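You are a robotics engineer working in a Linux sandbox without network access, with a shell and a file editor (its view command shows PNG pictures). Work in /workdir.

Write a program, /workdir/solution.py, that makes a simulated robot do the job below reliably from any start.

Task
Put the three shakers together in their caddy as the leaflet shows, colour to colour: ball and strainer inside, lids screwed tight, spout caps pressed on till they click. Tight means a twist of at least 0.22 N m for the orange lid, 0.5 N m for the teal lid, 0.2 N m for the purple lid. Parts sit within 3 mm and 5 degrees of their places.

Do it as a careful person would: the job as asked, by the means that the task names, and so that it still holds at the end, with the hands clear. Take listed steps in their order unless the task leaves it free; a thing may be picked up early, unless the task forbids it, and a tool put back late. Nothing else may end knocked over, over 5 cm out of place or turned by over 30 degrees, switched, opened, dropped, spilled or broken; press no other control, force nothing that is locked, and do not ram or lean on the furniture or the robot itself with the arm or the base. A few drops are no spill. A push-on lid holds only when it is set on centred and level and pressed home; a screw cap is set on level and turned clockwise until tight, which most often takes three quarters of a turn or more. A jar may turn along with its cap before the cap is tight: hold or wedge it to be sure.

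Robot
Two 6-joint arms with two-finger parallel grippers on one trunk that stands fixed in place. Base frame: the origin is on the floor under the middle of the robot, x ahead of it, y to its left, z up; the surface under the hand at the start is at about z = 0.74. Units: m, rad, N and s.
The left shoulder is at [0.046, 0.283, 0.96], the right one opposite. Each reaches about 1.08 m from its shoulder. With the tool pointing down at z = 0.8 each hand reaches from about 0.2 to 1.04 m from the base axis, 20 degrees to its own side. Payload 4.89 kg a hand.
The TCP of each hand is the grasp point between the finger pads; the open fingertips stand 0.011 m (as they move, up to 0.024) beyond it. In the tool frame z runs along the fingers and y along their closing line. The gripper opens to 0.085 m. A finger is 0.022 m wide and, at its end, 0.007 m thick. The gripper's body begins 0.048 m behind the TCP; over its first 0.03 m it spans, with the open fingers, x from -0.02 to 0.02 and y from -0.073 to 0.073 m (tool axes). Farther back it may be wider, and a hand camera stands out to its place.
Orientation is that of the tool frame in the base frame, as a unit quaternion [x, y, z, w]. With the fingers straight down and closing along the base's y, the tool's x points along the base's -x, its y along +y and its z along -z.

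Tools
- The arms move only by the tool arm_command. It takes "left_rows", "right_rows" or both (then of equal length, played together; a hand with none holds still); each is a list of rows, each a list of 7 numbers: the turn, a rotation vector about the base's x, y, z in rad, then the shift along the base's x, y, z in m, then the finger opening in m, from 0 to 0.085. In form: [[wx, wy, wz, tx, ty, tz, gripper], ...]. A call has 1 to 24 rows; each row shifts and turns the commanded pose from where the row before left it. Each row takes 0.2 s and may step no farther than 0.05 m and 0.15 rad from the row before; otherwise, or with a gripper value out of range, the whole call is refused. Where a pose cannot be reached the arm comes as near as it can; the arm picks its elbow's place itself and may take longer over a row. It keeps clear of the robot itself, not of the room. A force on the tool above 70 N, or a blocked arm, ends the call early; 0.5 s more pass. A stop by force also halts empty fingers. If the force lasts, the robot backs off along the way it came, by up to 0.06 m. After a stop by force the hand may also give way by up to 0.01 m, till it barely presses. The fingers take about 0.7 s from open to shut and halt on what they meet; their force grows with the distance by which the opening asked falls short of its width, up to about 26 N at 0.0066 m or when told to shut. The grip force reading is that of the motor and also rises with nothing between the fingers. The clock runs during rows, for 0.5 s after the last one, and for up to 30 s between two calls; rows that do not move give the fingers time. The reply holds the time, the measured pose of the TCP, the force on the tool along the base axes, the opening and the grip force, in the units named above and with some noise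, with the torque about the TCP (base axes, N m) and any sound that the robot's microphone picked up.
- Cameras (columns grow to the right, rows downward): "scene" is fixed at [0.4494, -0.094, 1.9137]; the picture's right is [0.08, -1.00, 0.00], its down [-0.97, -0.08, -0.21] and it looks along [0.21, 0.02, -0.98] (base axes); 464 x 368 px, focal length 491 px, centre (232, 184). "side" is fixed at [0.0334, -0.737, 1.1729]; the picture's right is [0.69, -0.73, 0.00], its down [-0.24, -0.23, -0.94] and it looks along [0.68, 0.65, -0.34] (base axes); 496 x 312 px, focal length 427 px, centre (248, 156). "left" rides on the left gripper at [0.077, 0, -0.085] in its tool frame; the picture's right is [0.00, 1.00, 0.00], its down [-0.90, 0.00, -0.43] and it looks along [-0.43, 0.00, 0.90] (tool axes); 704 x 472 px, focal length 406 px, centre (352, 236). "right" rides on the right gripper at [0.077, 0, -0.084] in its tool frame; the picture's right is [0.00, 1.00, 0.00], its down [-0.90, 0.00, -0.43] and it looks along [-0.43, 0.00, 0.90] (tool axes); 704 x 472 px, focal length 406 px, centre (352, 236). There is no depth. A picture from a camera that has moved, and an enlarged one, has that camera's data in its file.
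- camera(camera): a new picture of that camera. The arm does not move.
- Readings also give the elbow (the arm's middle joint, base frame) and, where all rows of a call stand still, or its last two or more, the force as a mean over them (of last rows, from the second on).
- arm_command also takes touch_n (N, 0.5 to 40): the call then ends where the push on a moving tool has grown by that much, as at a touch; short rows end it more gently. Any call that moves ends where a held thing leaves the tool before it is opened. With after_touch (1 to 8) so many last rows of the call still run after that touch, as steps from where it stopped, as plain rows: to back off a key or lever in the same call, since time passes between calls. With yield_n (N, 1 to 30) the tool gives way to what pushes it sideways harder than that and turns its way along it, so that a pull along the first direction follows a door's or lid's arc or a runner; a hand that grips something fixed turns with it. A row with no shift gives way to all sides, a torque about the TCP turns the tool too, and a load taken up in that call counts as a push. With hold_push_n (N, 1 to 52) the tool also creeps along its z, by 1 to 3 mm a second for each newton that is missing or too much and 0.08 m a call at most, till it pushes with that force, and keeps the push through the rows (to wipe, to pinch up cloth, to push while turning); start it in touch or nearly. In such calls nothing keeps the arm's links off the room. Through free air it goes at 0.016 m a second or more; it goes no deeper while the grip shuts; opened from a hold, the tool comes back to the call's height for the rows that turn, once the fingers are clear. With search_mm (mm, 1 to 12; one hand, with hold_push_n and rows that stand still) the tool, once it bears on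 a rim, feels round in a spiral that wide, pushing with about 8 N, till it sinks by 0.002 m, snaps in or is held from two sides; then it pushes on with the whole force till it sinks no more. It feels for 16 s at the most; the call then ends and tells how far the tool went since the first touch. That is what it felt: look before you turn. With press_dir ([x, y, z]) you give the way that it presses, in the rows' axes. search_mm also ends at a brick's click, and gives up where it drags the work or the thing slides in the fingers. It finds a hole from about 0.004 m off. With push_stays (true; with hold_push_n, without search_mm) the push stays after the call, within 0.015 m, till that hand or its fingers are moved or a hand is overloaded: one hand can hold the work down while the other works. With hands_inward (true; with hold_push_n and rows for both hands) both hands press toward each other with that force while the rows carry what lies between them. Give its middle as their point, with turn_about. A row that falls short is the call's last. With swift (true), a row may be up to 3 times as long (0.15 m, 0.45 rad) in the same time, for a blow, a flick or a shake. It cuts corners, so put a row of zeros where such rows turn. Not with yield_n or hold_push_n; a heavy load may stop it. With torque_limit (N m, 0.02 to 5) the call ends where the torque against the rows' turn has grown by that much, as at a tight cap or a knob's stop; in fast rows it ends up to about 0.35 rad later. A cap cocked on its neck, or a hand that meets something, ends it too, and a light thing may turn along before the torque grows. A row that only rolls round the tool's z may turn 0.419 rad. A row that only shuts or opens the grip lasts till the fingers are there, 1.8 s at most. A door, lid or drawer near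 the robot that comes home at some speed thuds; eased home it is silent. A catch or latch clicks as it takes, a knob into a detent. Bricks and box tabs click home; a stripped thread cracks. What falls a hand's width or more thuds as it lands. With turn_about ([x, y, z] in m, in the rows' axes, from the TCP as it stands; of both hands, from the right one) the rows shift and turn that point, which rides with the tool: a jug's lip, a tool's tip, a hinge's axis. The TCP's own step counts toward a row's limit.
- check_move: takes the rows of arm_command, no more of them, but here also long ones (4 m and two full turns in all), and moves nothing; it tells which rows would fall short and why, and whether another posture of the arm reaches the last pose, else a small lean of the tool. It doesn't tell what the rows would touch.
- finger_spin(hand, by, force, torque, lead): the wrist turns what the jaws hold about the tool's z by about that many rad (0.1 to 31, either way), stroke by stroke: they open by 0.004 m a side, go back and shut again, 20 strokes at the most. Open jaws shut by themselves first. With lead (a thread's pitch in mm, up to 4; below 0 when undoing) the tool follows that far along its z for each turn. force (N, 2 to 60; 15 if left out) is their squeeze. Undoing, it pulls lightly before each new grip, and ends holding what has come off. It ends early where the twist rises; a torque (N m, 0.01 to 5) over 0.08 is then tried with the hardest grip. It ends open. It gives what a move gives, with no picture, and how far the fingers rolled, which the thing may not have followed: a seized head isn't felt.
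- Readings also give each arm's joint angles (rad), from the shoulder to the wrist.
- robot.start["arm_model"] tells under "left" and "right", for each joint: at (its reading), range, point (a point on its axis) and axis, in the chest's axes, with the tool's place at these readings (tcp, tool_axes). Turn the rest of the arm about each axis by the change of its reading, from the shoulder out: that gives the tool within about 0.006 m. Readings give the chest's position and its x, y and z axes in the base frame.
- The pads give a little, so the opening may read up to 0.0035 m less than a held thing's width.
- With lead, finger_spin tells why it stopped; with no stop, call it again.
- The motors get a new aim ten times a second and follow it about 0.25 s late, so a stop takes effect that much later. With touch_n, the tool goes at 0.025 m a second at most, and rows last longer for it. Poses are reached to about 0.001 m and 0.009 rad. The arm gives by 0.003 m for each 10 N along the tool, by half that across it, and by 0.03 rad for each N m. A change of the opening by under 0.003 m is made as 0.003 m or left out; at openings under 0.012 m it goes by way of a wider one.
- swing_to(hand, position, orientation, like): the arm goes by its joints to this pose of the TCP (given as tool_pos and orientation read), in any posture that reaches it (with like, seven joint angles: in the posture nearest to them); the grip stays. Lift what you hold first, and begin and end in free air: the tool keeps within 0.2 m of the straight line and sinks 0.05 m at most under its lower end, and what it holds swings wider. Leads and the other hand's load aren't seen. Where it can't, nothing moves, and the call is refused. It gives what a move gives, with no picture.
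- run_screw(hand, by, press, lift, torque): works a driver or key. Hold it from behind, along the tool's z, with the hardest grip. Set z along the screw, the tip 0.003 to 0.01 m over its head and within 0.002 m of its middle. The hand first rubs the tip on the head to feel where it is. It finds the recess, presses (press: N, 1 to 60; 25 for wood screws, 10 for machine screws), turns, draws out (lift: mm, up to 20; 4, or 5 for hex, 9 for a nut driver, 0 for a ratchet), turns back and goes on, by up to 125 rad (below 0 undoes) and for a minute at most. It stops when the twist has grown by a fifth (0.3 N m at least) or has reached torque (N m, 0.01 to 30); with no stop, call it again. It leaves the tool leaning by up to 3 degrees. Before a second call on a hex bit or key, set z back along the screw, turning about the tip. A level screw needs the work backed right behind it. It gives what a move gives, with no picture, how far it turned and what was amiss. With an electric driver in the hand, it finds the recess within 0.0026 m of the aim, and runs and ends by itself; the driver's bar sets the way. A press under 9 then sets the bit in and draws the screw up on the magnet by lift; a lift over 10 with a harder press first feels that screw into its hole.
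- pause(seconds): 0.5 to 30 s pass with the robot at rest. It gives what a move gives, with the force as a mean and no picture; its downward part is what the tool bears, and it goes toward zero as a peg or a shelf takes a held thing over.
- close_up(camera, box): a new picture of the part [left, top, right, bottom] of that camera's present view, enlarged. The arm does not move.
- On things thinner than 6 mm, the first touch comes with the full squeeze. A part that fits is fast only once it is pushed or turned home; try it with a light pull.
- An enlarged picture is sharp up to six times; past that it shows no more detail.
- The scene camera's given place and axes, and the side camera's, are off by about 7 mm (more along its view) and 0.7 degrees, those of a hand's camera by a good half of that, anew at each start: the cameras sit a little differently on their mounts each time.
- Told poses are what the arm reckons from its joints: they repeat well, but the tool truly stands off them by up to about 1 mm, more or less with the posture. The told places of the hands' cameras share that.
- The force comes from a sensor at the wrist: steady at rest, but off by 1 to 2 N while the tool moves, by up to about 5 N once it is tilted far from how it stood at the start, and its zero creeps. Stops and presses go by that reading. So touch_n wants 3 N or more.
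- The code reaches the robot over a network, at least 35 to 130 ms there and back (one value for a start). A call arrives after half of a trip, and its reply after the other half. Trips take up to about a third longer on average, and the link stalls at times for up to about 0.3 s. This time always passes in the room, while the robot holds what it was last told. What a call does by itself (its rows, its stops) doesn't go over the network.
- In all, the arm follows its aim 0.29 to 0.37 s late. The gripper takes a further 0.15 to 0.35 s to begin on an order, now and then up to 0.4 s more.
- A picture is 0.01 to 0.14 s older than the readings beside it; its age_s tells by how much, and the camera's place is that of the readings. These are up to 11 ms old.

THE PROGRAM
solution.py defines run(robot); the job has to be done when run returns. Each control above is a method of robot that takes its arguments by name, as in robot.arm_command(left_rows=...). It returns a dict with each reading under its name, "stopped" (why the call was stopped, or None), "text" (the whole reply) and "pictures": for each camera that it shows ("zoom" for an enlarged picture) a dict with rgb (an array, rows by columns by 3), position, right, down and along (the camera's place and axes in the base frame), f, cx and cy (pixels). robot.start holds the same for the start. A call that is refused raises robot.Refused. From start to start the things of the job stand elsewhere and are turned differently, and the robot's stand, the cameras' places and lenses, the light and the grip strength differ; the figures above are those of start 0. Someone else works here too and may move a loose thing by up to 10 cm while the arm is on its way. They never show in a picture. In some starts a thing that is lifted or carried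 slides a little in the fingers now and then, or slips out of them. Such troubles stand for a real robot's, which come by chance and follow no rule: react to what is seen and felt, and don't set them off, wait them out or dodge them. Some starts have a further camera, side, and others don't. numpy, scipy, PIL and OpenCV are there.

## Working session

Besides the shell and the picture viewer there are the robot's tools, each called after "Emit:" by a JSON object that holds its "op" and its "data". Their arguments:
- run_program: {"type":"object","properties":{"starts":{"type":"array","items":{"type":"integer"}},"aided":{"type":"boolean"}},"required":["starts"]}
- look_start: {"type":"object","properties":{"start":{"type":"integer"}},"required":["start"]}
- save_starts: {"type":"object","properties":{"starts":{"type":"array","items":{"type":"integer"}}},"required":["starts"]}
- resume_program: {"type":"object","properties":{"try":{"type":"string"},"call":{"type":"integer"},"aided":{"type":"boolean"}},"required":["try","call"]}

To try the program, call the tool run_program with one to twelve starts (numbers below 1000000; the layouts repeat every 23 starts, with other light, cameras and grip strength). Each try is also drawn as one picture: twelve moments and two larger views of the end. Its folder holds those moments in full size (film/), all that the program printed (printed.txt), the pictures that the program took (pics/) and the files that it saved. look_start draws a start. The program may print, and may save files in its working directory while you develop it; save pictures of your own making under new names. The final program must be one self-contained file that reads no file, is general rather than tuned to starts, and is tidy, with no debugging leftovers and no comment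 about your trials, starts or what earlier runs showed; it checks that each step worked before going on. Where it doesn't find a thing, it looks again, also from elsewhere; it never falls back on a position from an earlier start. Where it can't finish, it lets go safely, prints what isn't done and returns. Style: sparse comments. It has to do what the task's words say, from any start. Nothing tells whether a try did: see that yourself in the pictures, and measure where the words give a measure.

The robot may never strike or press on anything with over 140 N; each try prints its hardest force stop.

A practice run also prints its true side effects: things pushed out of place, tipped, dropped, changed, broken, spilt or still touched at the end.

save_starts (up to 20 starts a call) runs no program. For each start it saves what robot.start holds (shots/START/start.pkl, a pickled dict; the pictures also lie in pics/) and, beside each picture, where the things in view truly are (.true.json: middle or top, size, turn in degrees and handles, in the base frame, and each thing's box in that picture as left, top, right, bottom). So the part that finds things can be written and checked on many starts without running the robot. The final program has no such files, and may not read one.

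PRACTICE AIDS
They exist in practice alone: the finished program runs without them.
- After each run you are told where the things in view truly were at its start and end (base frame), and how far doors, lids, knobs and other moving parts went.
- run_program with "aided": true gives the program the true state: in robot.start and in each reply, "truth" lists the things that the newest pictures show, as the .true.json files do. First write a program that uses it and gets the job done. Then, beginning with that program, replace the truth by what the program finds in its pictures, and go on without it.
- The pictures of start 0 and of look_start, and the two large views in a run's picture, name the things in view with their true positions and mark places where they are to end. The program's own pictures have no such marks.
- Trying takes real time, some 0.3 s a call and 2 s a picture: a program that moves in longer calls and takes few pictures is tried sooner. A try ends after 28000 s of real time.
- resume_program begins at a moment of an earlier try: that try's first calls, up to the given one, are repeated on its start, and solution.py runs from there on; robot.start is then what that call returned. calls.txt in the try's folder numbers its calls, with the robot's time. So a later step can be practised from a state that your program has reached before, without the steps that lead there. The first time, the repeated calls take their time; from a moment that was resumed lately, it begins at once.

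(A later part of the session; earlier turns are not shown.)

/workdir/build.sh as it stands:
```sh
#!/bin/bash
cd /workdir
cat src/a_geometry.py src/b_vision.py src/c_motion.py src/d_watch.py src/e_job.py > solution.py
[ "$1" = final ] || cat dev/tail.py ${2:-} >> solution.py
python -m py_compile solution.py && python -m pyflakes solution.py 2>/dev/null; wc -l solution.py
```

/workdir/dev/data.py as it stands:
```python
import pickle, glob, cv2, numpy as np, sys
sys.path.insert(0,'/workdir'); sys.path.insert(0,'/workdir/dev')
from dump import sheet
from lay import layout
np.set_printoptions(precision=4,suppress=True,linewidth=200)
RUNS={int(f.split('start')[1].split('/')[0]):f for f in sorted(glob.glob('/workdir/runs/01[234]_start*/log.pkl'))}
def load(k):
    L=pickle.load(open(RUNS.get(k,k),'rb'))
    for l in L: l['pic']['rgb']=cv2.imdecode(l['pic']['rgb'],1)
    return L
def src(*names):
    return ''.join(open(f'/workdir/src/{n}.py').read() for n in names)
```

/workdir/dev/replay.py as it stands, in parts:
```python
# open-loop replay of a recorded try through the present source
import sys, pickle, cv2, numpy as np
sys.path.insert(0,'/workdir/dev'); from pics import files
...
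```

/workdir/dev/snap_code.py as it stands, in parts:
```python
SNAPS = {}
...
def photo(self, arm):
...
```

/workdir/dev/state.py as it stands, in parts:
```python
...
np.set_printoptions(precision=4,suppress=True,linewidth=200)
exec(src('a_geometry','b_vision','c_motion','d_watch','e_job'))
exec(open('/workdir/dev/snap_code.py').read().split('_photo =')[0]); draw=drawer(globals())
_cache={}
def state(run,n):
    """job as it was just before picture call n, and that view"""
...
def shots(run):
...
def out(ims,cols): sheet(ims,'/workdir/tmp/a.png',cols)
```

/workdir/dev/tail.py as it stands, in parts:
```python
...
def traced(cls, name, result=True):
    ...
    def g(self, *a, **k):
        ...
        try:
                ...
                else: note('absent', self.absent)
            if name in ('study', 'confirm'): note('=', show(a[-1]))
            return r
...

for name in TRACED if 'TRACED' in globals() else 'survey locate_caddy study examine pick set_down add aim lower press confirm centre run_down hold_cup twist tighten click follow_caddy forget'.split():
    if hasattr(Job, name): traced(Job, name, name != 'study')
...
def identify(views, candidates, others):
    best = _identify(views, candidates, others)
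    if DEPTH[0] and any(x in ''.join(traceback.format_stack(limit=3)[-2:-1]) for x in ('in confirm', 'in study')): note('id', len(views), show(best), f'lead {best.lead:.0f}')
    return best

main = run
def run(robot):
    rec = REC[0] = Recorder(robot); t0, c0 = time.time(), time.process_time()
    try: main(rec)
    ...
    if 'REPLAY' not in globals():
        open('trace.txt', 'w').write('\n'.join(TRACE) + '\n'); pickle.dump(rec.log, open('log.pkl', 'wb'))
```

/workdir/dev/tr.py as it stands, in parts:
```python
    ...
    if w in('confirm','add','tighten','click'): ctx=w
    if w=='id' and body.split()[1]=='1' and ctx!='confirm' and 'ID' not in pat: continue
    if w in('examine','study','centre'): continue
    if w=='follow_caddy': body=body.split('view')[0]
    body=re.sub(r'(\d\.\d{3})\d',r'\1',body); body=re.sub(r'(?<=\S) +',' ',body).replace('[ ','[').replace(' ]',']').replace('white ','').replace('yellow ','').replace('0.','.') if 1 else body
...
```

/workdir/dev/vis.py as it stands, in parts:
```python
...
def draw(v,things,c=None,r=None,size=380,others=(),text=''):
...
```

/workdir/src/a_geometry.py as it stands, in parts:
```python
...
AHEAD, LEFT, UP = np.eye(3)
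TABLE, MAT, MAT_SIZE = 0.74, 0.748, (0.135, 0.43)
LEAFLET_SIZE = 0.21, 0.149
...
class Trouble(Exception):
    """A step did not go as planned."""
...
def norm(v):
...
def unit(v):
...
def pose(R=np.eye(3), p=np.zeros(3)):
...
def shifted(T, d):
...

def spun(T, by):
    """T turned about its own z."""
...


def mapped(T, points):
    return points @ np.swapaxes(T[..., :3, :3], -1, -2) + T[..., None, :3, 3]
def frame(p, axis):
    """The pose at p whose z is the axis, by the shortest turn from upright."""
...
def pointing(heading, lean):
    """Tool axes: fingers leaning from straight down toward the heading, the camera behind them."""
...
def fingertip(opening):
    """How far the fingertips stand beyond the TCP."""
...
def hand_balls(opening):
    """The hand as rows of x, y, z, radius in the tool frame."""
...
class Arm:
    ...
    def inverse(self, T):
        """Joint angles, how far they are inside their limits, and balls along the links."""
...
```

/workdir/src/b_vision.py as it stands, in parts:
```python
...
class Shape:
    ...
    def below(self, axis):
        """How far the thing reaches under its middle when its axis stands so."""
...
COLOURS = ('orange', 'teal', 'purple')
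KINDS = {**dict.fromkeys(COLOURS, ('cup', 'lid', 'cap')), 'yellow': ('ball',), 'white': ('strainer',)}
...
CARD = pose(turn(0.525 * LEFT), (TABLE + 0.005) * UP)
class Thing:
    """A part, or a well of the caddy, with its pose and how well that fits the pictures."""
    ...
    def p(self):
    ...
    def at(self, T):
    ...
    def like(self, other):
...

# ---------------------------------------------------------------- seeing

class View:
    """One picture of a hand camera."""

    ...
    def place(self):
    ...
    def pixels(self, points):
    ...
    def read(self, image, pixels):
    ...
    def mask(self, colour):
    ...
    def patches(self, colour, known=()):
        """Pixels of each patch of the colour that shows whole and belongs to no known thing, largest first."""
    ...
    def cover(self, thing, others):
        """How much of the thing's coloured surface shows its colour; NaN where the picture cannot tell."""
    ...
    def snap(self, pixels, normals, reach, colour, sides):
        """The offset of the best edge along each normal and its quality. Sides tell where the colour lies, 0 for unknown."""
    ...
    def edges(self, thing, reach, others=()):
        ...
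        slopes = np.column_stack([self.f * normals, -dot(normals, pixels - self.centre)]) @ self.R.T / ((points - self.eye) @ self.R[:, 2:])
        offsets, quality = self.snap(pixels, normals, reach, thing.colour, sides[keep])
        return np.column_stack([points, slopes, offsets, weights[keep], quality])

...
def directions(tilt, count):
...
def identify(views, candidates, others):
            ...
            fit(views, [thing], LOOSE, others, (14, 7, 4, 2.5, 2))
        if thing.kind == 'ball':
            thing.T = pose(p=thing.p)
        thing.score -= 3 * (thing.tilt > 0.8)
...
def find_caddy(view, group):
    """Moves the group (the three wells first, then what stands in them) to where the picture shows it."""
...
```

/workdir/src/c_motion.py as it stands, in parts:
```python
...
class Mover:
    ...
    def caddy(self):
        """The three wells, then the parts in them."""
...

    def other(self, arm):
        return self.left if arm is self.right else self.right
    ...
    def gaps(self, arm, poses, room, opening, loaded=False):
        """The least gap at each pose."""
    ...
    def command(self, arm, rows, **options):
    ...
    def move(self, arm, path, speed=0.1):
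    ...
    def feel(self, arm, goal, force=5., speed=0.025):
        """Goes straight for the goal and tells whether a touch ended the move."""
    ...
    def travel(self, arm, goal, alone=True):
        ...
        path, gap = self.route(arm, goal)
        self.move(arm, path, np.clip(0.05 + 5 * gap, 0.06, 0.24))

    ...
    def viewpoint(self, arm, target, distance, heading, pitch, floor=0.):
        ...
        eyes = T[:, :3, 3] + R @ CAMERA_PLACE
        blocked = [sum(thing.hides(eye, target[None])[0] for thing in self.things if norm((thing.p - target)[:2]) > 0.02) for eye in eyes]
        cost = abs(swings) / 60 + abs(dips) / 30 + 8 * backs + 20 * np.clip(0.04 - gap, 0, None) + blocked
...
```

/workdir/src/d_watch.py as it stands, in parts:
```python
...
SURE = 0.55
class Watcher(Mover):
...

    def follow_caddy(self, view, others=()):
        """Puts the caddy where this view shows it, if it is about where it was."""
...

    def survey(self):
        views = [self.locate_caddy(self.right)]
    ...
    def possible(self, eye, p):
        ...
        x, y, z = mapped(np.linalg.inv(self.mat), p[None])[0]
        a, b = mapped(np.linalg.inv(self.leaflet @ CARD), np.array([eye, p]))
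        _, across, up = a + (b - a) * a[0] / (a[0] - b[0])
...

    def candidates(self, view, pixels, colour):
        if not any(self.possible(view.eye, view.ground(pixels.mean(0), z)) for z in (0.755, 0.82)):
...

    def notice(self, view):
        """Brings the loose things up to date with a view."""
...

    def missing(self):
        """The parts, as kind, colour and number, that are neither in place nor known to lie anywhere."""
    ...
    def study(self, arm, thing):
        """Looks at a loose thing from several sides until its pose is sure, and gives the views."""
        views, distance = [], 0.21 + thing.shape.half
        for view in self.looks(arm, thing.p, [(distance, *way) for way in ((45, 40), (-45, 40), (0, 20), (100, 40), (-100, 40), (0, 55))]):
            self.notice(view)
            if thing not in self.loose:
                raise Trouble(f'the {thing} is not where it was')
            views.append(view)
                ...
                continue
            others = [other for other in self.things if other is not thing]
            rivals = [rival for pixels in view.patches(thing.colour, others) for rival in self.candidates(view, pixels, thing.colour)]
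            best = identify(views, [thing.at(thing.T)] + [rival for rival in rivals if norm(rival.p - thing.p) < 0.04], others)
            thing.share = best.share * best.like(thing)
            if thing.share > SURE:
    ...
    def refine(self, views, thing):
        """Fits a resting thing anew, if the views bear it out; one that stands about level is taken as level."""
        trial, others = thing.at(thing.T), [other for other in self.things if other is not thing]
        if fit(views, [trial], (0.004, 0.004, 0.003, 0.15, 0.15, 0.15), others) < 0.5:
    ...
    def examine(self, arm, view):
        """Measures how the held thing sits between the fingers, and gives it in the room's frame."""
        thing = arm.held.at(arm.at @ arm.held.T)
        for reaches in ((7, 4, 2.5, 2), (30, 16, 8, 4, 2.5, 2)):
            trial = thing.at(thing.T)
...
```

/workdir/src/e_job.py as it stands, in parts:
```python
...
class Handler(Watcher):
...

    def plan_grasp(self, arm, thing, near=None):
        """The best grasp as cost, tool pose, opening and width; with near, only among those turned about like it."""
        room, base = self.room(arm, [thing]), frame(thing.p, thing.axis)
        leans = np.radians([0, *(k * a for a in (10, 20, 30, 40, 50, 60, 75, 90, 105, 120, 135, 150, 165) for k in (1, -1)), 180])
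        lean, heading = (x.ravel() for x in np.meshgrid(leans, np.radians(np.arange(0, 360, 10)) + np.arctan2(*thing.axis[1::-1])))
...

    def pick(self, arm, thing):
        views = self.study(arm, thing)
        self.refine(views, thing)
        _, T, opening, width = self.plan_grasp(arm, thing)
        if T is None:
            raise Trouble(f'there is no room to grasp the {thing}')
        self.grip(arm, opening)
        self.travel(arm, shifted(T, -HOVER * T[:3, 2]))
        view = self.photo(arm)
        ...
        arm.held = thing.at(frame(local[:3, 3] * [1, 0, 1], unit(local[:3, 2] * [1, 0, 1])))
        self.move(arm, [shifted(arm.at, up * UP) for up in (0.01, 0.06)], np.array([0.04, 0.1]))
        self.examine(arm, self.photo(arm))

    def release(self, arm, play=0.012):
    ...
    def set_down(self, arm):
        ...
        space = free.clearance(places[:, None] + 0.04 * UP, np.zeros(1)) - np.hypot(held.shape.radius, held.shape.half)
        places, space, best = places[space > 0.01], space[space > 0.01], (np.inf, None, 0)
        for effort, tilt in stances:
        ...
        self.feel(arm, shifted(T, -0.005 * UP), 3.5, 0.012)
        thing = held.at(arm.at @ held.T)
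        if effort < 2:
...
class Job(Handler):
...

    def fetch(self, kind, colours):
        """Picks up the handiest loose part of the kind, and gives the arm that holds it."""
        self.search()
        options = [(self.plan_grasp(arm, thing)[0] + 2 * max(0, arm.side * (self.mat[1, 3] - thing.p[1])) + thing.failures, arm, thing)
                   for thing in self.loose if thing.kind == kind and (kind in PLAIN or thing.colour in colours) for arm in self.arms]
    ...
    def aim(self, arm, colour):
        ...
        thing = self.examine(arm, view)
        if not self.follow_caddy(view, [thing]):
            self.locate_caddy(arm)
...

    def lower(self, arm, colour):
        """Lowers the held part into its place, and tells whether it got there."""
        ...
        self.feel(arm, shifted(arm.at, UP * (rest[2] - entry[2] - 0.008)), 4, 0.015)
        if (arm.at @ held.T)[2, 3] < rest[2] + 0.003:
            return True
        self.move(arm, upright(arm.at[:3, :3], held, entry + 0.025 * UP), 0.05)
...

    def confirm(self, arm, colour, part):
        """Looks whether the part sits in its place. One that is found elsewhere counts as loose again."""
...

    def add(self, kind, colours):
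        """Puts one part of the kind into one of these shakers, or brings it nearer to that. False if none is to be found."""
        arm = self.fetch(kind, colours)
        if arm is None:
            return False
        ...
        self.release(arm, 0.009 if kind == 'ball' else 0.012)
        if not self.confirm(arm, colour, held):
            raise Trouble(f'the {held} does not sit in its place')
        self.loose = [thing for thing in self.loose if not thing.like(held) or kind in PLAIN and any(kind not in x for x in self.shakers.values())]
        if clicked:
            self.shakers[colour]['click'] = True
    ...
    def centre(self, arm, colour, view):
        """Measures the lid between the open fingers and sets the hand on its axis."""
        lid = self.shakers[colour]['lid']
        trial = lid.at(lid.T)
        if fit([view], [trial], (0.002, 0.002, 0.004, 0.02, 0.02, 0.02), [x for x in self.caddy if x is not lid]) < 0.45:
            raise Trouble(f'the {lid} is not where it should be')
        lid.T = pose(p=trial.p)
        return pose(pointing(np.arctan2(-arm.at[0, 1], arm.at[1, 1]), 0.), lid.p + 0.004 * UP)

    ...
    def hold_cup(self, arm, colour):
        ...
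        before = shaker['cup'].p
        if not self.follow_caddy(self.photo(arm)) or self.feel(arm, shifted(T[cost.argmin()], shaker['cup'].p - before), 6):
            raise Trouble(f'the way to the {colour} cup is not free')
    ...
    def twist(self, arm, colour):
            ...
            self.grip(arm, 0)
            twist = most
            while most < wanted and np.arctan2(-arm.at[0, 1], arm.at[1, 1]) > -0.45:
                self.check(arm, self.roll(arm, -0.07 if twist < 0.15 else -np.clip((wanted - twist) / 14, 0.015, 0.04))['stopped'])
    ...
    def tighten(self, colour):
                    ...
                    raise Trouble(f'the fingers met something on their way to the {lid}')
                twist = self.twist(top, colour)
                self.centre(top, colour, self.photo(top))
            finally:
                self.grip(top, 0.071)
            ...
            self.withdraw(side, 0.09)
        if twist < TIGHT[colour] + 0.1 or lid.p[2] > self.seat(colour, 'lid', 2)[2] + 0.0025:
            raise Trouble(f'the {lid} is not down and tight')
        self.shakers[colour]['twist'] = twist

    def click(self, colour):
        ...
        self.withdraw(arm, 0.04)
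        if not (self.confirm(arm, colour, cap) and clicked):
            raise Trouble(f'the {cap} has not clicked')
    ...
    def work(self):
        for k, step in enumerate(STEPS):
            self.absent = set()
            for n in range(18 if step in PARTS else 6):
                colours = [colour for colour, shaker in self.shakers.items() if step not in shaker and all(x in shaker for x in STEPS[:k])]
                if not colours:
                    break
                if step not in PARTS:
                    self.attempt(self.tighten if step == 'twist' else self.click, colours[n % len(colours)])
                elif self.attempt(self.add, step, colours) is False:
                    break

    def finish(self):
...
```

```bash
cd /workdir; cat > dev/lg.py <<'EOF'
import pickle,sys,numpy as np
L=pickle.load(open(f'/workdir/runs/{sys.argv[1]}/log.pkl','rb'))
for k in range(int(sys.argv[2]),int(sys.argv[3])+1):
    n,a,r=L[k]
    if isinstance(r,str): print(k,n,'REFUSED',r[:150]); continue
    if n=='camera': print(k,'camera',a['camera'],[(t['name'],t['centre'],t['tilt']) for t in r.get('truth',[]) if len(sys.argv)>4 and sys.argv[4] in t['name']]); continue
    h='left' if 'left_rows' in a else 'right'; rows=np.array(a.get(h+'_rows',[[0]*7]))
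    print(k,f"{r['t']:.1f}",h,len(rows),'ask',round(rows[-1,6],4),{x:y for x,y in a.items() if 'rows' not in x} or '',r[h+'_tool_pos'],'w',r[h+'_gripper_width'],'g',r[h+'_grip_force'],'F',r[h+'_contact_force'],(r['stopped'] or '')[:90],'HEARD '+r['text'].split('heard')[1][:10] if 'heard' in r['text'] else '')
EOF
python dev/lg.py 015_start0 573 582 "orange spout"; python dev/lg.py 015_start10 611 618 "purple spout"; python dev/lg.py 015_start9 703 714 "orange spout"; python dev/lg.py 015_start1 114 121 "orange shaker"; python dev/pics.py 015_start10 2 0.7 612 ; cp tmp/a.png tmp/b.png;  python dev/pics.py 015_start0 2 0.7 574 
```

```text
573 1011.1 right 10 ask 0.0415  [0.6988, -0.4362, 0.8454] w 0.042 g 0.0 F [-0.7, 0.0, -0.2]  
574 camera right [('orange spout cap', [0.7, -0.436, 0.757], 0)]
575 1012.3 right 2 ask 0.0415  [0.699, -0.4364, 0.831] w 0.042 g 0.1 F [-0.5, 0.0, -0.2]  
576 1015.6 right 13 ask 0.0415 {'touch_n': 6} [0.6998, -0.4367, 0.7755] w 0.042 g 0.1 F [-0.8, -0.1, -0.3]  
577 1017.1 right 1 ask 0.0  [0.6999, -0.4367, 0.7754] w 0.0 g 20.4 F [-0.5, -0.2, -0.1]  
578 1018.6 right 1 ask 0.0415  [0.6999, -0.4367, 0.7754] w 0.0416 g 0.1 F [-0.7, 0.1, -0.2]  
579 1020.3 right 5 ask 0.0415  [0.6996, -0.4365, 0.8355] w 0.0416 g 0.0 F [-0.3, -0.1, -0.8]  
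580 1027.9 right 15 ask 0.0415  [0.5174, -0.0531, 0.8534] w 0.0416 g 0.1 F [-0.1, 0.6, -0.1]  
581 1030.4 right 1 ask 0.085  [0.5175, -0.0531, 0.8534] w 0.0852 g 0.2 F [0.1, 0.6, 0.0]  
582 camera right [('orange spout cap', [0.686, -0.343, 0.757], 0)]
611 1083.3 left 4 ask 0.0415  [0.4006, -0.1702, 0.8374] w 0.0413 g 0.1 F [-0.1, 0.7, -0.2]  
612 camera left [('purple spout cap', [0.402, -0.171, 0.749], 0)]
613 1084.7 left 2 ask 0.0415  [0.4002, -0.1714, 0.8218] w 0.0413 g 0.1 F [-0.4, 0.9, 0.4]  
614 1087.8 left 12 ask 0.0415 {'touch_n': 6} [0.3998, -0.1713, 0.7669] w 0.0413 g 0.1 F [-0.5, 0.4, 0.1]  
615 1089.1 left 1 ask 0.0  [0.3998, -0.1713, 0.7669] w 0.0 g 23.5 F [-0.5, 0.4, 0.1]  
616 1090.6 left 1 ask 0.0415  [0.3998, -0.1714, 0.767] w 0.0413 g 0.0 F [-0.5, 0.2, 0.0]  
617 1092.3 left 5 ask 0.0415  [0.3997, -0.1715, 0.8269] w 0.0413 g 0.1 F [0.2, 0.9, -0.7]  
618 1102.7 left 21 ask 0.0415  [0.3595, 0.5392, 1.0799] w 0.0413 g 0.1 F [0.2, 0.5, 0.1]  
703 1303.7 left 2 ask 0.0415  [0.4001, 0.0287, 0.8227] w 0.0412 g 0.0 F [-0.4, -0.2, 0.4]  
704 1306.8 left 12 ask 0.0415 {'touch_n': 6} [0.4006, 0.0297, 0.7678] w 0.0412 g 0.0 F [-0.7, -0.2, -0.1]  
705 1308.2 left 1 ask 0.0  [0.4006, 0.0297, 0.7678] w 0.0252 g 35.8 F [-0.6, -0.3, 0.4]  
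706 1309.9 left 5 ask 0.0  [0.4002, 0.0298, 0.8281] w 0.0232 g 27.4 F [-1.2, 0.2, 0.5]  
707 camera left [('orange spout cap', [0.4, 0.029, 0.855], 11)]
708 1313.3 left 11 ask 0.0  [0.6329, 0.1243, 0.959] w 0.0236 g 25.5 F [-1.3, 0.3, 0.6]  
709 camera left [('orange spout cap', [0.634, 0.124, 0.986], 12)]
710 1314.5 left 2 ask 0.0  [0.6328, 0.1243, 0.9591] w 0.0236 g 25.8 F [-1.1, 0.1, 0.5]  
711 1317.2 left 6 ask 0.0  [0.6688, 0.2413, 0.8194] w 0.0236 g 25.9 F [-0.9, -0.1, 0.6]  
712 1318.5 left 3 ask 0.0  [0.6683, 0.2397, 0.7921] w 0.0236 g 25.7 F [-0.8, 0.2, 0.6]  
713 1321.1 left 9 ask 0.0 {'touch_n': 3.5} [0.6702, 0.2407, 0.7748] w 0.0236 g 25.5 F [-1.0, -0.2, 0.5]  
714 1322.4 left 1 ask 0.0376  [0.6702, 0.2406, 0.7748] w 0.038 g 0.1 F [-0.8, -0.1, 0.5]  
114 219.6 left 2 ask 0.069  [0.4051, 0.3718, 0.8295] w 0.0693 g 0.1 F [-0.3, 0.5, -0.3]  
115 222.9 left 13 ask 0.069 {'touch_n': 6} [0.4042, 0.3714, 0.7738] w 0.0693 g 0.0 F [-0.2, 0.2, 0.2]  
116 224.9 left 1 ask 0.0  [0.4041, 0.3714, 0.774] w 0.0522 g 25.6 F [-0.2, 0.1, 0.0]  
117 226.5 left 5 ask 0.0  [0.4036, 0.3714, 0.8342] w 0.0217 g 1.8 F [-0.6, 0.2, -0.2] stopped in row 5 (left hand): the held thing left the tool; the commanded pose is now the  
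118 227.7 left 2 ask 0.0  [0.4035, 0.3714, 0.8341] w 0.0 g 16.1 F [0.1, 0.2, -0.4]  
119 230.0 left 7 ask 0.0  [0.3127, 0.2695, 0.9755] w 0.0 g 15.9 F [0.1, 0.3, -0.4]  
120 231.9 left 1 ask 0.085  [0.3125, 0.2695, 0.9756] w 0.0851 g 0.0 F [-0.2, 0.3, -0.6]  
121 camera left [('orange shaker cup', [0.441, 0.374, 0.766], 89)]
```

```bash
cd /workdir; cat > tmp/t.py <<'EOF'
import sys; sys.path.insert(0,'/workdir/dev')
from state import *
ims=[]
for n in (78,80):
    job,v=state('015_start21',n); T=[t for t in job.loose if t.p[0]>.8]
    im=draw(v,T,text=str(n)); card=job.leaflet@CARD
    pts=mapped(card,np.array([[0,y,z] for y,z in ((.21,0),(.21,.298),(-.21,.298),(-.21,0))])); cv2.polylines(im,[v.pixels(pts).round().astype(np.int32)],True,(0,0,255),1)
    ims.append(im)
out(ims,2)
job,v=state('015_start21',80)
print(job.leaflet[:3,3],np.arctan2(*job.leaflet[1::-1,0]))
for t in job.loose:
    if t.p[0]>.8:
        print(t,t.p,t.axis,'in leaflet frame',mapped(np.linalg.inv(job.leaflet),t.p[None]),job.leaflet[:3,:3].T@t.axis)
        for arm in job.arms:
            c,T,o,w=job.plan_grasp(arm,t); print(arm.name,c,None if T is None else (T[:3,3],T[:3,2],T[:3,1],o))
EOF
python tmp/t.py
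```

```text
[ 0.8201 -0.1155  0.    ] 0.0
teal cap [0.9516 0.1277 0.7563] [ 0.6056 -0.1031  0.789 ] in leaflet frame [[0.1315 0.2432 0.7563]] [ 0.6056 -0.1031  0.789 ]
left inf None
right inf None
white strainer [0.9317 0.2518 0.757 ] [-0.215   0.1437 -0.966 ] in leaflet frame [[0.1116 0.3673 0.757 ]] [-0.215   0.1437 -0.966 ]
left 7.852016388248267 (array([0.9315, 0.2505, 0.7718]), array([ 0.0368,  0.0819, -0.996 ]), array([0.2473, 0.9649, 0.0884]), 0.069)
right inf None
teal cup [0.8864 0.1173 0.7645] [ 0.9971 -0.0762  0.0091] in leaflet frame [[0.0663 0.2328 0.7645]] [ 0.9971 -0.0762  0.0091]
left inf None
right inf None
```

View /workdir/tmp/a.png

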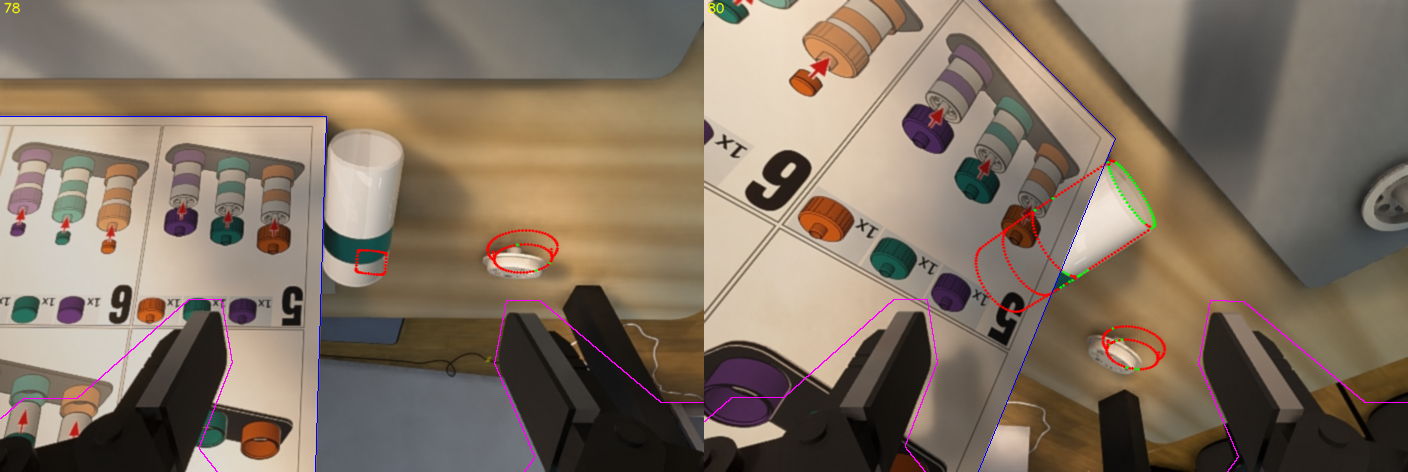

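```bash
cd /workdir; cp -r src src_v1; python - <<'EOF'
def sub(p,*pairs):
    p='src/'+p+'.py'; s=open(p).read()
    for a,b in pairs:
        if isinstance(a,tuple): i=s.index(a[0]); j=s.index(a[1],i); s=s[:i]+b+s[j:]
        else: assert s.count(a)==1,(a,s.count(a)); s=s.replace(a,b)
    open(p,'w').write(s)
sub('a_geometry',(("def spun(","def mapped("),""))
sub('b_vision',
("""

# ---------------------------------------------------------------- seeing
""",'''

class Card:
    """The leaflet, as something that hides what lies behind it."""
    colour = None

    def __init__(self, leaflet):
        self.p, self.inverse = leaflet[:3, 3], np.linalg.inv(leaflet @ CARD)

    def hides(self, eye, points):
        a, b = mapped(self.inverse, eye[None]), mapped(self.inverse, points)
        _, across, up = (a + (b - a) * a[:, :1] / (a - b)[:, :1]).T
        return (a[:, 0] * b[:, 0] < 0) & (abs(across) < LEAFLET_SIZE[0] + 0.002) & (up < 2 * LEAFLET_SIZE[1])


# ---------------------------------------------------------------- seeing
'''),
("""        offsets, quality = self.snap(pixels, normals, reach, thing.colour, sides[keep])
""","""        shaded = thing.colour == 'white' and norm(thing.p - self.eye) < 0.16
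        offsets, quality = self.snap(pixels, normals, reach, thing.colour, sides[keep] * (not shaded))
"""))
sub('c_motion',
("""    def other(self, arm):""","""    def besides(self, *things):
        \"\"\"All else that can hide something.\"\"\"
        return [thing for thing in self.things if thing not in things] + ([] if self.leaflet is None else [Card(self.leaflet)])

    def other(self, arm):"""),
("for thing in self.things if norm((thing.p - target)[:2]) > 0.02)","for thing in self.besides() if norm((thing.p - target)[:2]) > 0.02)"),
("np.clip(0.05 + 5 * gap, 0.06, 0.24)","np.clip(0.05 + 5 * gap, 0.06, 0.16 if arm.held else 0.24)"))
sub('d_watch',
(("    def follow_caddy(","    def survey("),'''    def track(self, view, colour, *others):
        """Fits a shaker, or the wells while it has no cup, anew to a view. False if it is not about where it was."""
        shaker = self.shakers[colour]
        group = [shaker[kind] for kind in ('cup', 'lid', 'cap') if kind in shaker] or self.caddy[:3]
        trial = [thing.at(thing.T) for thing in group]
        share = fit([view], trial, (0.004, 0.004, 1e-4, 1e-4, 1e-4, 0.02), [*others, *self.besides(*group)])
        if share < 0.4 or norm((trial[0].p - shaker['well'].p)[:2]) > 0.005 and 'cup' in shaker:
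            return False
        for thing, found in zip(group, trial):
            thing.T = pose(found.T[:3, :3], [*found.p[:2], thing.p[2]])
        return True

'''),
(("        a, b = mapped(np.linalg.inv(self.leaflet @ CARD)","    def candidates("),'''        card = Card(self.leaflet)
        depth, across, _ = mapped(card.inverse, p[None])[0]
        covered = depth > 0 and abs(across) < LEAFLET_SIZE[0] or card.hides(eye, p[None])[0]
        return abs(x + 0.015) < 0.41 and abs(y) < 0.61 and z > TABLE and not covered

'''),
(("    def notice(","    def missing("),'''    def mind_caddy(self, view):
        if any(view.cover(well, self.besides()) < 0.3 for well in self.caddy[:3]):
            find_caddy(view, self.caddy)

    def notice(self, view):
        """Brings the caddy and the loose things up to date with a view."""
        self.mind_caddy(view)
        covers = {thing: view.cover(thing, self.besides()) for thing in self.loose}
        for thing in [thing for thing in covers if covers[thing] < 0.15]:
            self.forget(thing)
        doubtful = [thing for thing in self.loose if covers[thing] < 0.55]
        for colour in KINDS:
            for pixels in view.patches(colour, [thing for thing in self.things if thing not in doubtful]):
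                candidates = self.candidates(view, pixels, colour)
                thing = candidates and identify([view], candidates, self.besides(*doubtful))
                if not thing or thing.share < SURE + 0.05 * (colour == 'white') or thing.score < 4 or not self.possible(view.eye, thing.p):
                    continue
                if any(norm(thing.p - other.p) < 0.022 or colour in COLOURS and thing.like(other) and other in self.caddy
                       for other in self.things if other not in doubtful):
                    continue
                old = next((other for other in doubtful if other.colour == colour and norm(thing.p - other.p) < 0.04), None)
                if old:
                    doubtful.remove(old)
                    old.kind, old.shape, old.T = thing.kind, thing.shape, thing.T
                else:
                    self.loose.append(thing)

'''),
("""            others = [other for other in self.things if other is not thing]
            rivals = [rival for pixels in view.patches(thing.colour, others) for rival in self.candidates(view, pixels, thing.colour)]
            best = identify(views, [thing.at(thing.T)] + [rival for rival in rivals if norm(rival.p - thing.p) < 0.04], others)
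""","""            patches = view.patches(thing.colour, [other for other in self.things if other is not thing])
            rivals = [rival for pixels in patches for rival in self.candidates(view, pixels, thing.colour) if norm(rival.p - thing.p) < 0.04]
            best = identify(views, [thing.at(thing.T), *rivals], self.besides(thing))
"""),
("        views, distance = [], 0.21 + thing.shape.half\n","        views, kind, distance = [], thing.kind, 0.21 + thing.shape.half\n"),
("            if thing not in self.loose:\n","            if thing not in self.loose or thing.kind != kind:\n"),
("raise Trouble(f'the {thing} is not where it was')","raise Trouble(f'the {thing.colour} {kind} is not where it was')"),
("trial, others = thing.at(thing.T), [other for other in self.things if other is not thing]","trial, others = thing.at(thing.T), self.besides(thing)"),
(("        thing = arm.held.at(arm.at @ arm.held.T)\n","        if thing.kind == 'ball':\n            thing.T = frame("),'''        trials = [arm.held.at(arm.at @ shifted(arm.held.T, slide * UP)) for slide in (0, 0, -0.004, 0.004, -0.008, -0.012)]
        for trial, reaches in zip(trials, [(30, 16, 8, 4, 2.5, 2)] + [(8, 4, 2.5, 2)] * 5):
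            fit([view], [trial], (0.003, 0.0007, 0.003, 0.02, 0.1, 0.02), (), reaches, arm.at[:3, :3])
        thing = max(trials, key=lambda trial: trial.share)
        if thing.share < 0.3:
            raise Trouble(f'the {thing} is not seen well in the hand')
'''))
sub('e_job',
("""    def plan_grasp(self, arm, thing, near=None):
        \"\"\"The best grasp as cost, tool pose, opening and width; with near, only among those turned about like it.\"\"\"
        room, base = self.room(arm, [thing]), frame(thing.p, thing.axis)
""","""    def plan_grasp(self, arm, thing, near=None, at=None):
        \"\"\"The best grasp of the thing, were it at that pose: cost, tool pose, opening and width.
        With near, only grasps that are turned about like that tool pose count.\"\"\"
        room, thing = self.room(arm, [thing]), thing if at is None else thing.at(at)
        base = frame(thing.p, thing.axis)
"""),
("""    def pick(self, arm, thing):
""",'''    def nudge(self, arm, thing):
        """Rolls or drags a hemmed-in thing toward more room, under the shut fingertips."""
        ways = directions(90, 12) if thing.tilt < 0.8 else [k * unit(np.cross(UP, thing.axis)) for k in (1, -1)]
        way = min(ways, key=lambda way: sum(min(self.plan_grasp(arm, thing, at=shifted(thing.T, by * way))[0], 30) for by in (0.025, 0.05)))
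        heading, lean = (x.ravel() for x in np.meshgrid(np.radians(np.arange(0, 360, 15)), np.radians([0, 15, -15, 30, -30, 45, -45])))
        R, reach = pointing(heading, lean), min(thing.shape.radius, 0.009 if thing.kind in ('lid', 'strainer') else 1)
        top = thing.p + UP * thing.shape.below(-thing.axis) - 0.4 * reach * way
        T = pose(R, top - fingertip(0) * R[:, :, 2] - 0.01 * np.sign(lean)[:, None] * R[:, :, 0])
        poses = np.array([shifted(T, d) for d in (0.03 * UP, -0.004 * UP, 0.04 * way)])
        cost = crowding(self.gaps(arm, poses, self.room(arm, [thing]), 0).min(0)) + abs(lean)
        if cost.min() < np.inf:
            self.grip(arm, 0)
            self.travel(arm, poses[0, cost.argmin()])
            if self.feel(arm, shifted(T[cost.argmin()], -0.006 * UP), 3, 0.015):
                self.command(arm, np.tile([0, 0, 0, *0.0017 * way], (24, 1)), hold_push_n=3, press_dir=[0, 0, -1])
                thing.T = shifted(thing.T, 0.02 * way)
            self.move(arm, shifted(arm.at, 0.03 * UP), 0.04)

    def pick(self, arm, thing):
'''),
("""        _, T, opening, width = self.plan_grasp(arm, thing)
        if T is None:
""","""        _, T, opening, width = self.plan_grasp(arm, thing)
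        if T is None:
            if self.plan_grasp(self.other(arm), thing)[1] is None:
                self.nudge(arm, thing)
"""),
("""np.array([0.04, 0.1]))
        self.examine(arm, self.photo(arm))
""","""np.array([0.04, 0.1]))
"""),
(("        places, space, best = places[space","        thing = held.at(arm.at @ held.T)"),'''        places, space, options = places[space > 0.01], space[space > 0.01], []
        hand = hand_balls(arm.width)
        for effort, tilt in stances:
            R = pointing(np.radians(np.arange(0, 360, 20)), np.array((lean - tilt + np.pi) % (2 * np.pi) - np.pi))
            tips = (hand[:, 3] - (hand[:, :3] - held.p) @ R[0, 2]).max()
            T = pose(R, places[:, None] + UP * max(held.shape.below(R[0] @ held.axis), min(tips, 0.03) + 0.001) - R @ held.p).reshape(-1, 4, 4)
            leaving = np.array([T, shifted(T, -0.05 * T[:, :3, 2])])
            gap = np.minimum(self.gaps(arm, leaving, room, arm.width + 0.014).min(0), self.gaps(arm, shifted(T, 0.04 * UP), room, arm.width, True))
            cost = effort + crowding(gap) + 3 * np.clip(0.3 - arm.inverse(T)[1], 0, None)
            cost += np.repeat(norm(places - arm.at[:3, 3]) + 15 * np.clip(0.06 - space, 0, None), len(R))
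            options += [(cost[i], effort, T[i]) for i in np.argsort(cost)[:30] if cost[i] < np.inf]
        best = np.inf, None, None
        for cost, effort, T in sorted(options, key=lambda option: option[0]):
            if cost < best[0] and effort > 2:
                cost += min(self.plan_grasp(arm, held, at=T @ held.T)[0], 9) - 4
            if cost < best[0]:
                best = cost, effort, T
        _, effort, T = best
        if T is None:
            raise Trouble(f'there is no room to set the {held} down')
        self.travel(arm, shifted(T, 0.04 * UP))
        self.move(arm, shifted(T, 0.015 * UP))
        self.feel(arm, shifted(T, -0.012 * UP), 3.5, 0.012)
'''),
(("    def fetch(","        options = ["),'''    def fetch(self, kind, colours):
        """Picks up the handiest loose part of the kind, and gives the arm that holds it."""
'''),
(("        if not self.follow_caddy(view, [thing]):","    def lower("),'''        if thing.tilt > STRAIGHT:
            raise Trouble(f'the {held} has turned in the fingers')
        if self.track(view, colour, thing):
            return True
        self.locate_caddy(arm)
        return False

'''),
("""        if (arm.at @ held.T)[2, 3] < rest[2] + 0.003:
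""","""        overhang = fingertip(arm.width) - held.p[2] - held.shape.half if held.kind == 'cap' else 0
        if (arm.at @ held.T)[2, 3] < rest[2] + 0.003 + np.clip(overhang, 0, 0.006):
"""),
(("    def confirm(","    def add("),'''    def confirm(self, arm, colour, kind):
        """Looks whether a part of the kind sits in its place. One that is found askew counts as loose again."""
        shaker, views = self.shakers[colour], []
        shaker.pop(kind, None)
        part = Thing(kind, PLAIN.get(kind, colour), np.eye(4))
        ways = [(0.27, 0, 3)] if kind == 'ball' else [(0.21, heading, 70 if kind in ('lid', 'cap') else 40) for heading in (0, 40, -40)]
        for view in self.looks(arm, self.seat(colour, kind, 2), ways):
            self.mind_caddy(view)
            views.append(view)
            low, high = (self.seat(colour, kind, stage) for stage in (2, 1))
            if kind == 'ball':
                part.T = pose(p=low)
                floor = low + 0.013 * np.array(directions(90, 12) + directions(30, 6))
                seated = view.read(view.mask('yellow'), view.pixels(floor)).mean() > 0.15
            else:
                trials = [part.at(frame((low + high) / 2 + up * UP, axis)) for up in (0, 0.008) for axis in (UP, *directions(14, 4))]
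                part = identify(views, trials[:1 if len(views) == 1 else None], self.besides())
                level = part.tilt * max(part.shape.radius, part.shape.half) < 0.0025
                seated = part.share > 0.5 and level and norm((part.p - low)[:2]) < 0.003 and low[2] - 0.0025 < part.p[2] < high[2] + 0.0025
            if seated:
                part.T = pose(p=[*part.p[:2], np.clip(part.p[2], low[2], high[2])])
                shaker[kind] = part
                self.loose = [thing for thing in self.loose if norm(thing.p - part.p) > 0.03 and not (thing.like(part) and kind not in PLAIN)]
                return True
        if part.share > 0.6 and all(norm(thing.p - part.p) > 0.02 for thing in self.loose):
            self.loose.append(part)
        return False

'''),
("""        arm = self.fetch(kind, colours)
""","""        self.recover()
        if any(part[0] == kind for part in self.missing()):
            if any([self.confirm(self.right, colour, kind) for colour in colours]):
                return True
        self.search()
        arm = self.fetch(kind, colours)
"""),
(("        if not self.confirm(arm, colour, held):","        if clicked:"),'''        self.last_seen = arm.at[:3, 3]
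        if not self.confirm(arm, colour, kind):
            raise Trouble(f'the {held} does not sit in its place')
'''),
("""        lid = self.shakers[colour]['lid']
        trial = lid.at(lid.T)
        if fit([view], [trial], (0.002, 0.002, 0.004, 0.02, 0.02, 0.02), [x for x in self.caddy if x is not lid]) < 0.45:
            raise Trouble(f'the {lid} is not where it should be')
        lid.T = pose(p=trial.p)
""","""        lid, cup = (self.shakers[colour][kind] for kind in ('lid', 'cup'))
        trial = lid.at(lid.T)
        if fit([view], [trial], (0.002, 0.002, 0.004, 0.02, 0.02, 0.02), self.besides(lid)) < 0.28:
            raise Trouble(f'the {lid} is not where it should be')
        lid.T, cup.T = pose(p=trial.p), pose(p=[*trial.p[:2], cup.p[2]])
"""),
("not self.follow_caddy(self.photo(arm))","not self.track(self.photo(arm), colour)"),
("            twist = most\n","            twist = max(most, 0.15)\n"),
("""                twist = self.twist(top, colour)
                self.centre(top, colour, self.photo(top))
""","""                twist = self.twist(top, colour)
"""),
("""        if twist < TIGHT[colour] + 0.1 or lid.p[2] > self.seat(colour, 'lid', 2)[2] + 0.0025:
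            raise Trouble(f'the {lid} is not down and tight')
""","""        for view in self.looks(side, lid.p, [(0.21, 0, 70)]):
            self.centre(side, colour, view)
        if twist < TIGHT[colour] + 0.1 or lid.p[2] > self.seat(colour, 'lid', 2)[2] + 0.0025:
            raise Trouble(f'the {lid} is not down and tight')
"""),
("self.confirm(arm, colour, cap) and clicked","self.confirm(arm, colour, 'cap') and clicked"),
("""            self.absent = set()
            for n in""","""            self.absent, misses = set(), 0
            for n in"""),
("""                if not colours:
                    break
""","""                if not colours or misses == 2:
                    break
"""),
("""                elif self.attempt(self.add, step, colours) is False:
                    break
""","""                else:
                    misses += self.attempt(self.add, step, colours) is False
"""))
p='dev/tail.py'; s=open(p).read()
s=s.replace("any(x in ''.join(traceback.format_stack(limit=3)[-2:-1]) for x in ('in confirm', 'in study'))","sys._getframe(1).f_code.co_name in ('confirm', 'study')").replace("import pickle,","import sys, pickle,")
s=s.replace("follow_caddy forget","track nudge forget").replace("if name in ('study', 'confirm')","if name in ('study',)")
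s=s.replace("main = run\n",open('dev/snap_code.py').read()+"\nmain = run\n").replace("pickle.dump(rec.log, open('log.pkl', 'wb'))","pickle.dump(rec.log, open('log.pkl', 'wb')); pickle.dump(SNAPS, open('snaps.pkl', 'wb'))")
open(p,'w').write(s)
EOF
sed -i "s/if w=='id' and body.split()\[1\]=='1' and ctx!='confirm' and 'ID' not in pat: continue/if w=='id' and run<'016' and body.split()[1]=='1' and ctx!='confirm' and 'ID' not in pat: continue/; s/if w=='follow_caddy'/if w in('follow_caddy','track')/" dev/tr.py; ./build.sh
cat > tmp/t.py <<'EOF'
import sys; sys.path.insert(0,'/workdir/dev')
from state import *
import glob, collections
# examine and track on all aim pictures
res=collections.defaultdict(list)
for f in sorted(glob.glob('runs/015*/snaps.pkl')):
    run=f.split('/')[1]; T=open(f'runs/{run}/trace.txt').read().splitlines(); have=set(shots(run)); k=0
    for i,l in enumerate(T):
        if ' aim ' in l and 'examine' in T[i+1]:
            n=int(T[i+1].split()[0]); colour=l.split()[-1]
            if n not in have: continue
            job,v=state(run,n); arm=v.arm; kind=arm.held.kind
            k+=kind=='cap'
            if k>6: break
            for c,sh in job.shakers.items():
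                if 'lid' in sh: sh['cup'].T[:2,3]=sh['lid'].p[:2]
            try: t=job.examine(arm,v)
            except Trouble as e: print(run,n,e); continue
            tr=[x for x in v.truth if kind in x['name'].split()[-1] and norm(t.p-x['centre'])<.03]
            e=arm.at[:3,:3].T@(t.p-tr[0]['centre'])*1000 if tr else np.zeros(3)
            sh=[]; f0=fit
            def fit(*a,**k): r=f0(*a,**k); sh.append(r); return r
            ok=job.track(v,colour,t); fit=f0
            res[kind].append((t.share,*e,np.degrees(t.tilt)-(tr[0]['tilt'] if tr and kind!='ball' else np.degrees(t.tilt)),sh[0]))
            if not ok or norm(e)>2.5: print(run,n,kind,'track',ok,round(sh[0],2),'share',round(t.share,2),e.round(1))
for k,r in res.items():
    r=np.array(r); print(k,len(r),'share min/med',r[:,0].min().round(2),np.median(r[:,0]).round(2),'err mean',r[:,1:5].mean(0).round(1),'sd',r[:,1:5].std(0).round(1),'track min/med',r[:,5].min().round(2),np.median(r[:,5]).round(2))
EOF
python tmp/t.py
```

```text
1530 solution.pyTraceback (most recent call last):
  File "/workdir/tmp/t.py", line 24, in <module>
    res[kind].append((t.share,*e,np.degrees(t.tilt)-(tr[0]['tilt'] if tr and kind!='ball' else np.degrees(t.tilt)),sh[0]))
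                                                                                                                   ~~^^^
IndexError: list index out of range
```

```bash
cd /workdir && ls && wc -l src/*.py && cat build.sh && cat tmp/t.py && cat dev/state.py
```

```text
__pycache__
base_exp.py
build.sh
dev
dump.py
mont.py
pics
runs
shots
solution.py
src
src_v1
start0
tmp
  199 src/a_geometry.py
  450 src/b_vision.py
  151 src/c_motion.py
  191 src/d_watch.py
  444 src/e_job.py
 1435 total
#!/bin/bash
cd /workdir
cat src/a_geometry.py src/b_vision.py src/c_motion.py src/d_watch.py src/e_job.py > solution.py
[ "$1" = final ] || cat dev/tail.py ${2:-} >> solution.py
python -m py_compile solution.py && python -m pyflakes solution.py 2>/dev/null; wc -l solution.py
import sys; sys.path.insert(0,'/workdir/dev')
from state import *
import glob, collections
# examine and track on all aim pictures
res=collections.defaultdict(list)
for f in sorted(glob.glob('runs/015*/snaps.pkl')):
    run=f.split('/')[1]; T=open(f'runs/{run}/trace.txt').read().splitlines(); have=set(shots(run)); k=0
    for i,l in enumerate(T):
        if ' aim ' in l and 'examine' in T[i+1]:
            n=int(T[i+1].split()[0]); colour=l.split()[-1]
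            if n not in have: continue
            job,v=state(run,n); arm=v.arm; kind=arm.held.kind
            k+=kind=='cap'
            if k>6: break
            for c,sh in job.shakers.items():
                if 'lid' in sh: sh['cup'].T[:2,3]=sh['lid'].p[:2]
            try: t=job.examine(arm,v)
            except Trouble as e: print(run,n,e); continue
            tr=[x for x in v.truth if kind in x['name'].split()[-1] and norm(t.p-x['centre'])<.03]
            e=arm.at[:3,:3].T@(t.p-tr[0]['centre'])*1000 if tr else np.zeros(3)
            sh=[]; f0=fit
            def fit(*a,**k): r=f0(*a,**k); sh.append(r); return r
            ok=job.track(v,colour,t); fit=f0
            res[kind].append((t.share,*e,np.degrees(t.tilt)-(tr[0]['tilt'] if tr and kind!='ball' else np.degrees(t.tilt)),sh[0]))
            if not ok or norm(e)>2.5: print(run,n,kind,'track',ok,round(sh[0],2),'share',round(t.share,2),e.round(1))
for k,r in res.items():
    r=np.array(r); print(k,len(r),'share min/med',r[:,0].min().round(2),np.median(r[:,0]).round(2),'err mean',r[:,1:5].mean(0).round(1),'sd',r[:,1:5].std(0).round(1),'track min/med',r[:,5].min().round(2),np.median(r[:,5]).round(2))
import sys, time; sys.path.insert(0,'/workdir/dev')
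from replay import *
from data import src
np.set_printoptions(precision=4,suppress=True,linewidth=200)
exec(src('a_geometry','b_vision','c_motion','d_watch','e_job'))
exec(open('/workdir/dev/snap_code.py').read().split('_photo =')[0]); draw=drawer(globals())
_cache={}
def state(run,n):
    """job as it was just before picture call n, and that view"""
    if run not in _cache: _cache[run]=Replay(run),pickle.load(open(f'/workdir/runs/{run}/snaps.pkl','rb'))
    r,S=_cache[run]; job=Job(r); restore(job,S[n]); return job,pic(run,n,job)
def pic(run,n,job):
    r,S=_cache[run]; c=r.log[n][1]['camera']; arm=getattr(job,c); arm.at,arm.width=S[n]['arms'][c][:2]
    v=View(dict(r.log[n][2]['pictures'][c],rgb=cv2.imread(r.F[n])[:,:,::-1].copy()),arm); v.truth=r.log[n][2].get('truth'); return v
def shots(run):
    return sorted(pickle.load(open(f'/workdir/runs/{run}/snaps.pkl','rb')))
def out(ims,cols): sheet(ims,'/workdir/tmp/a.png',cols)
```

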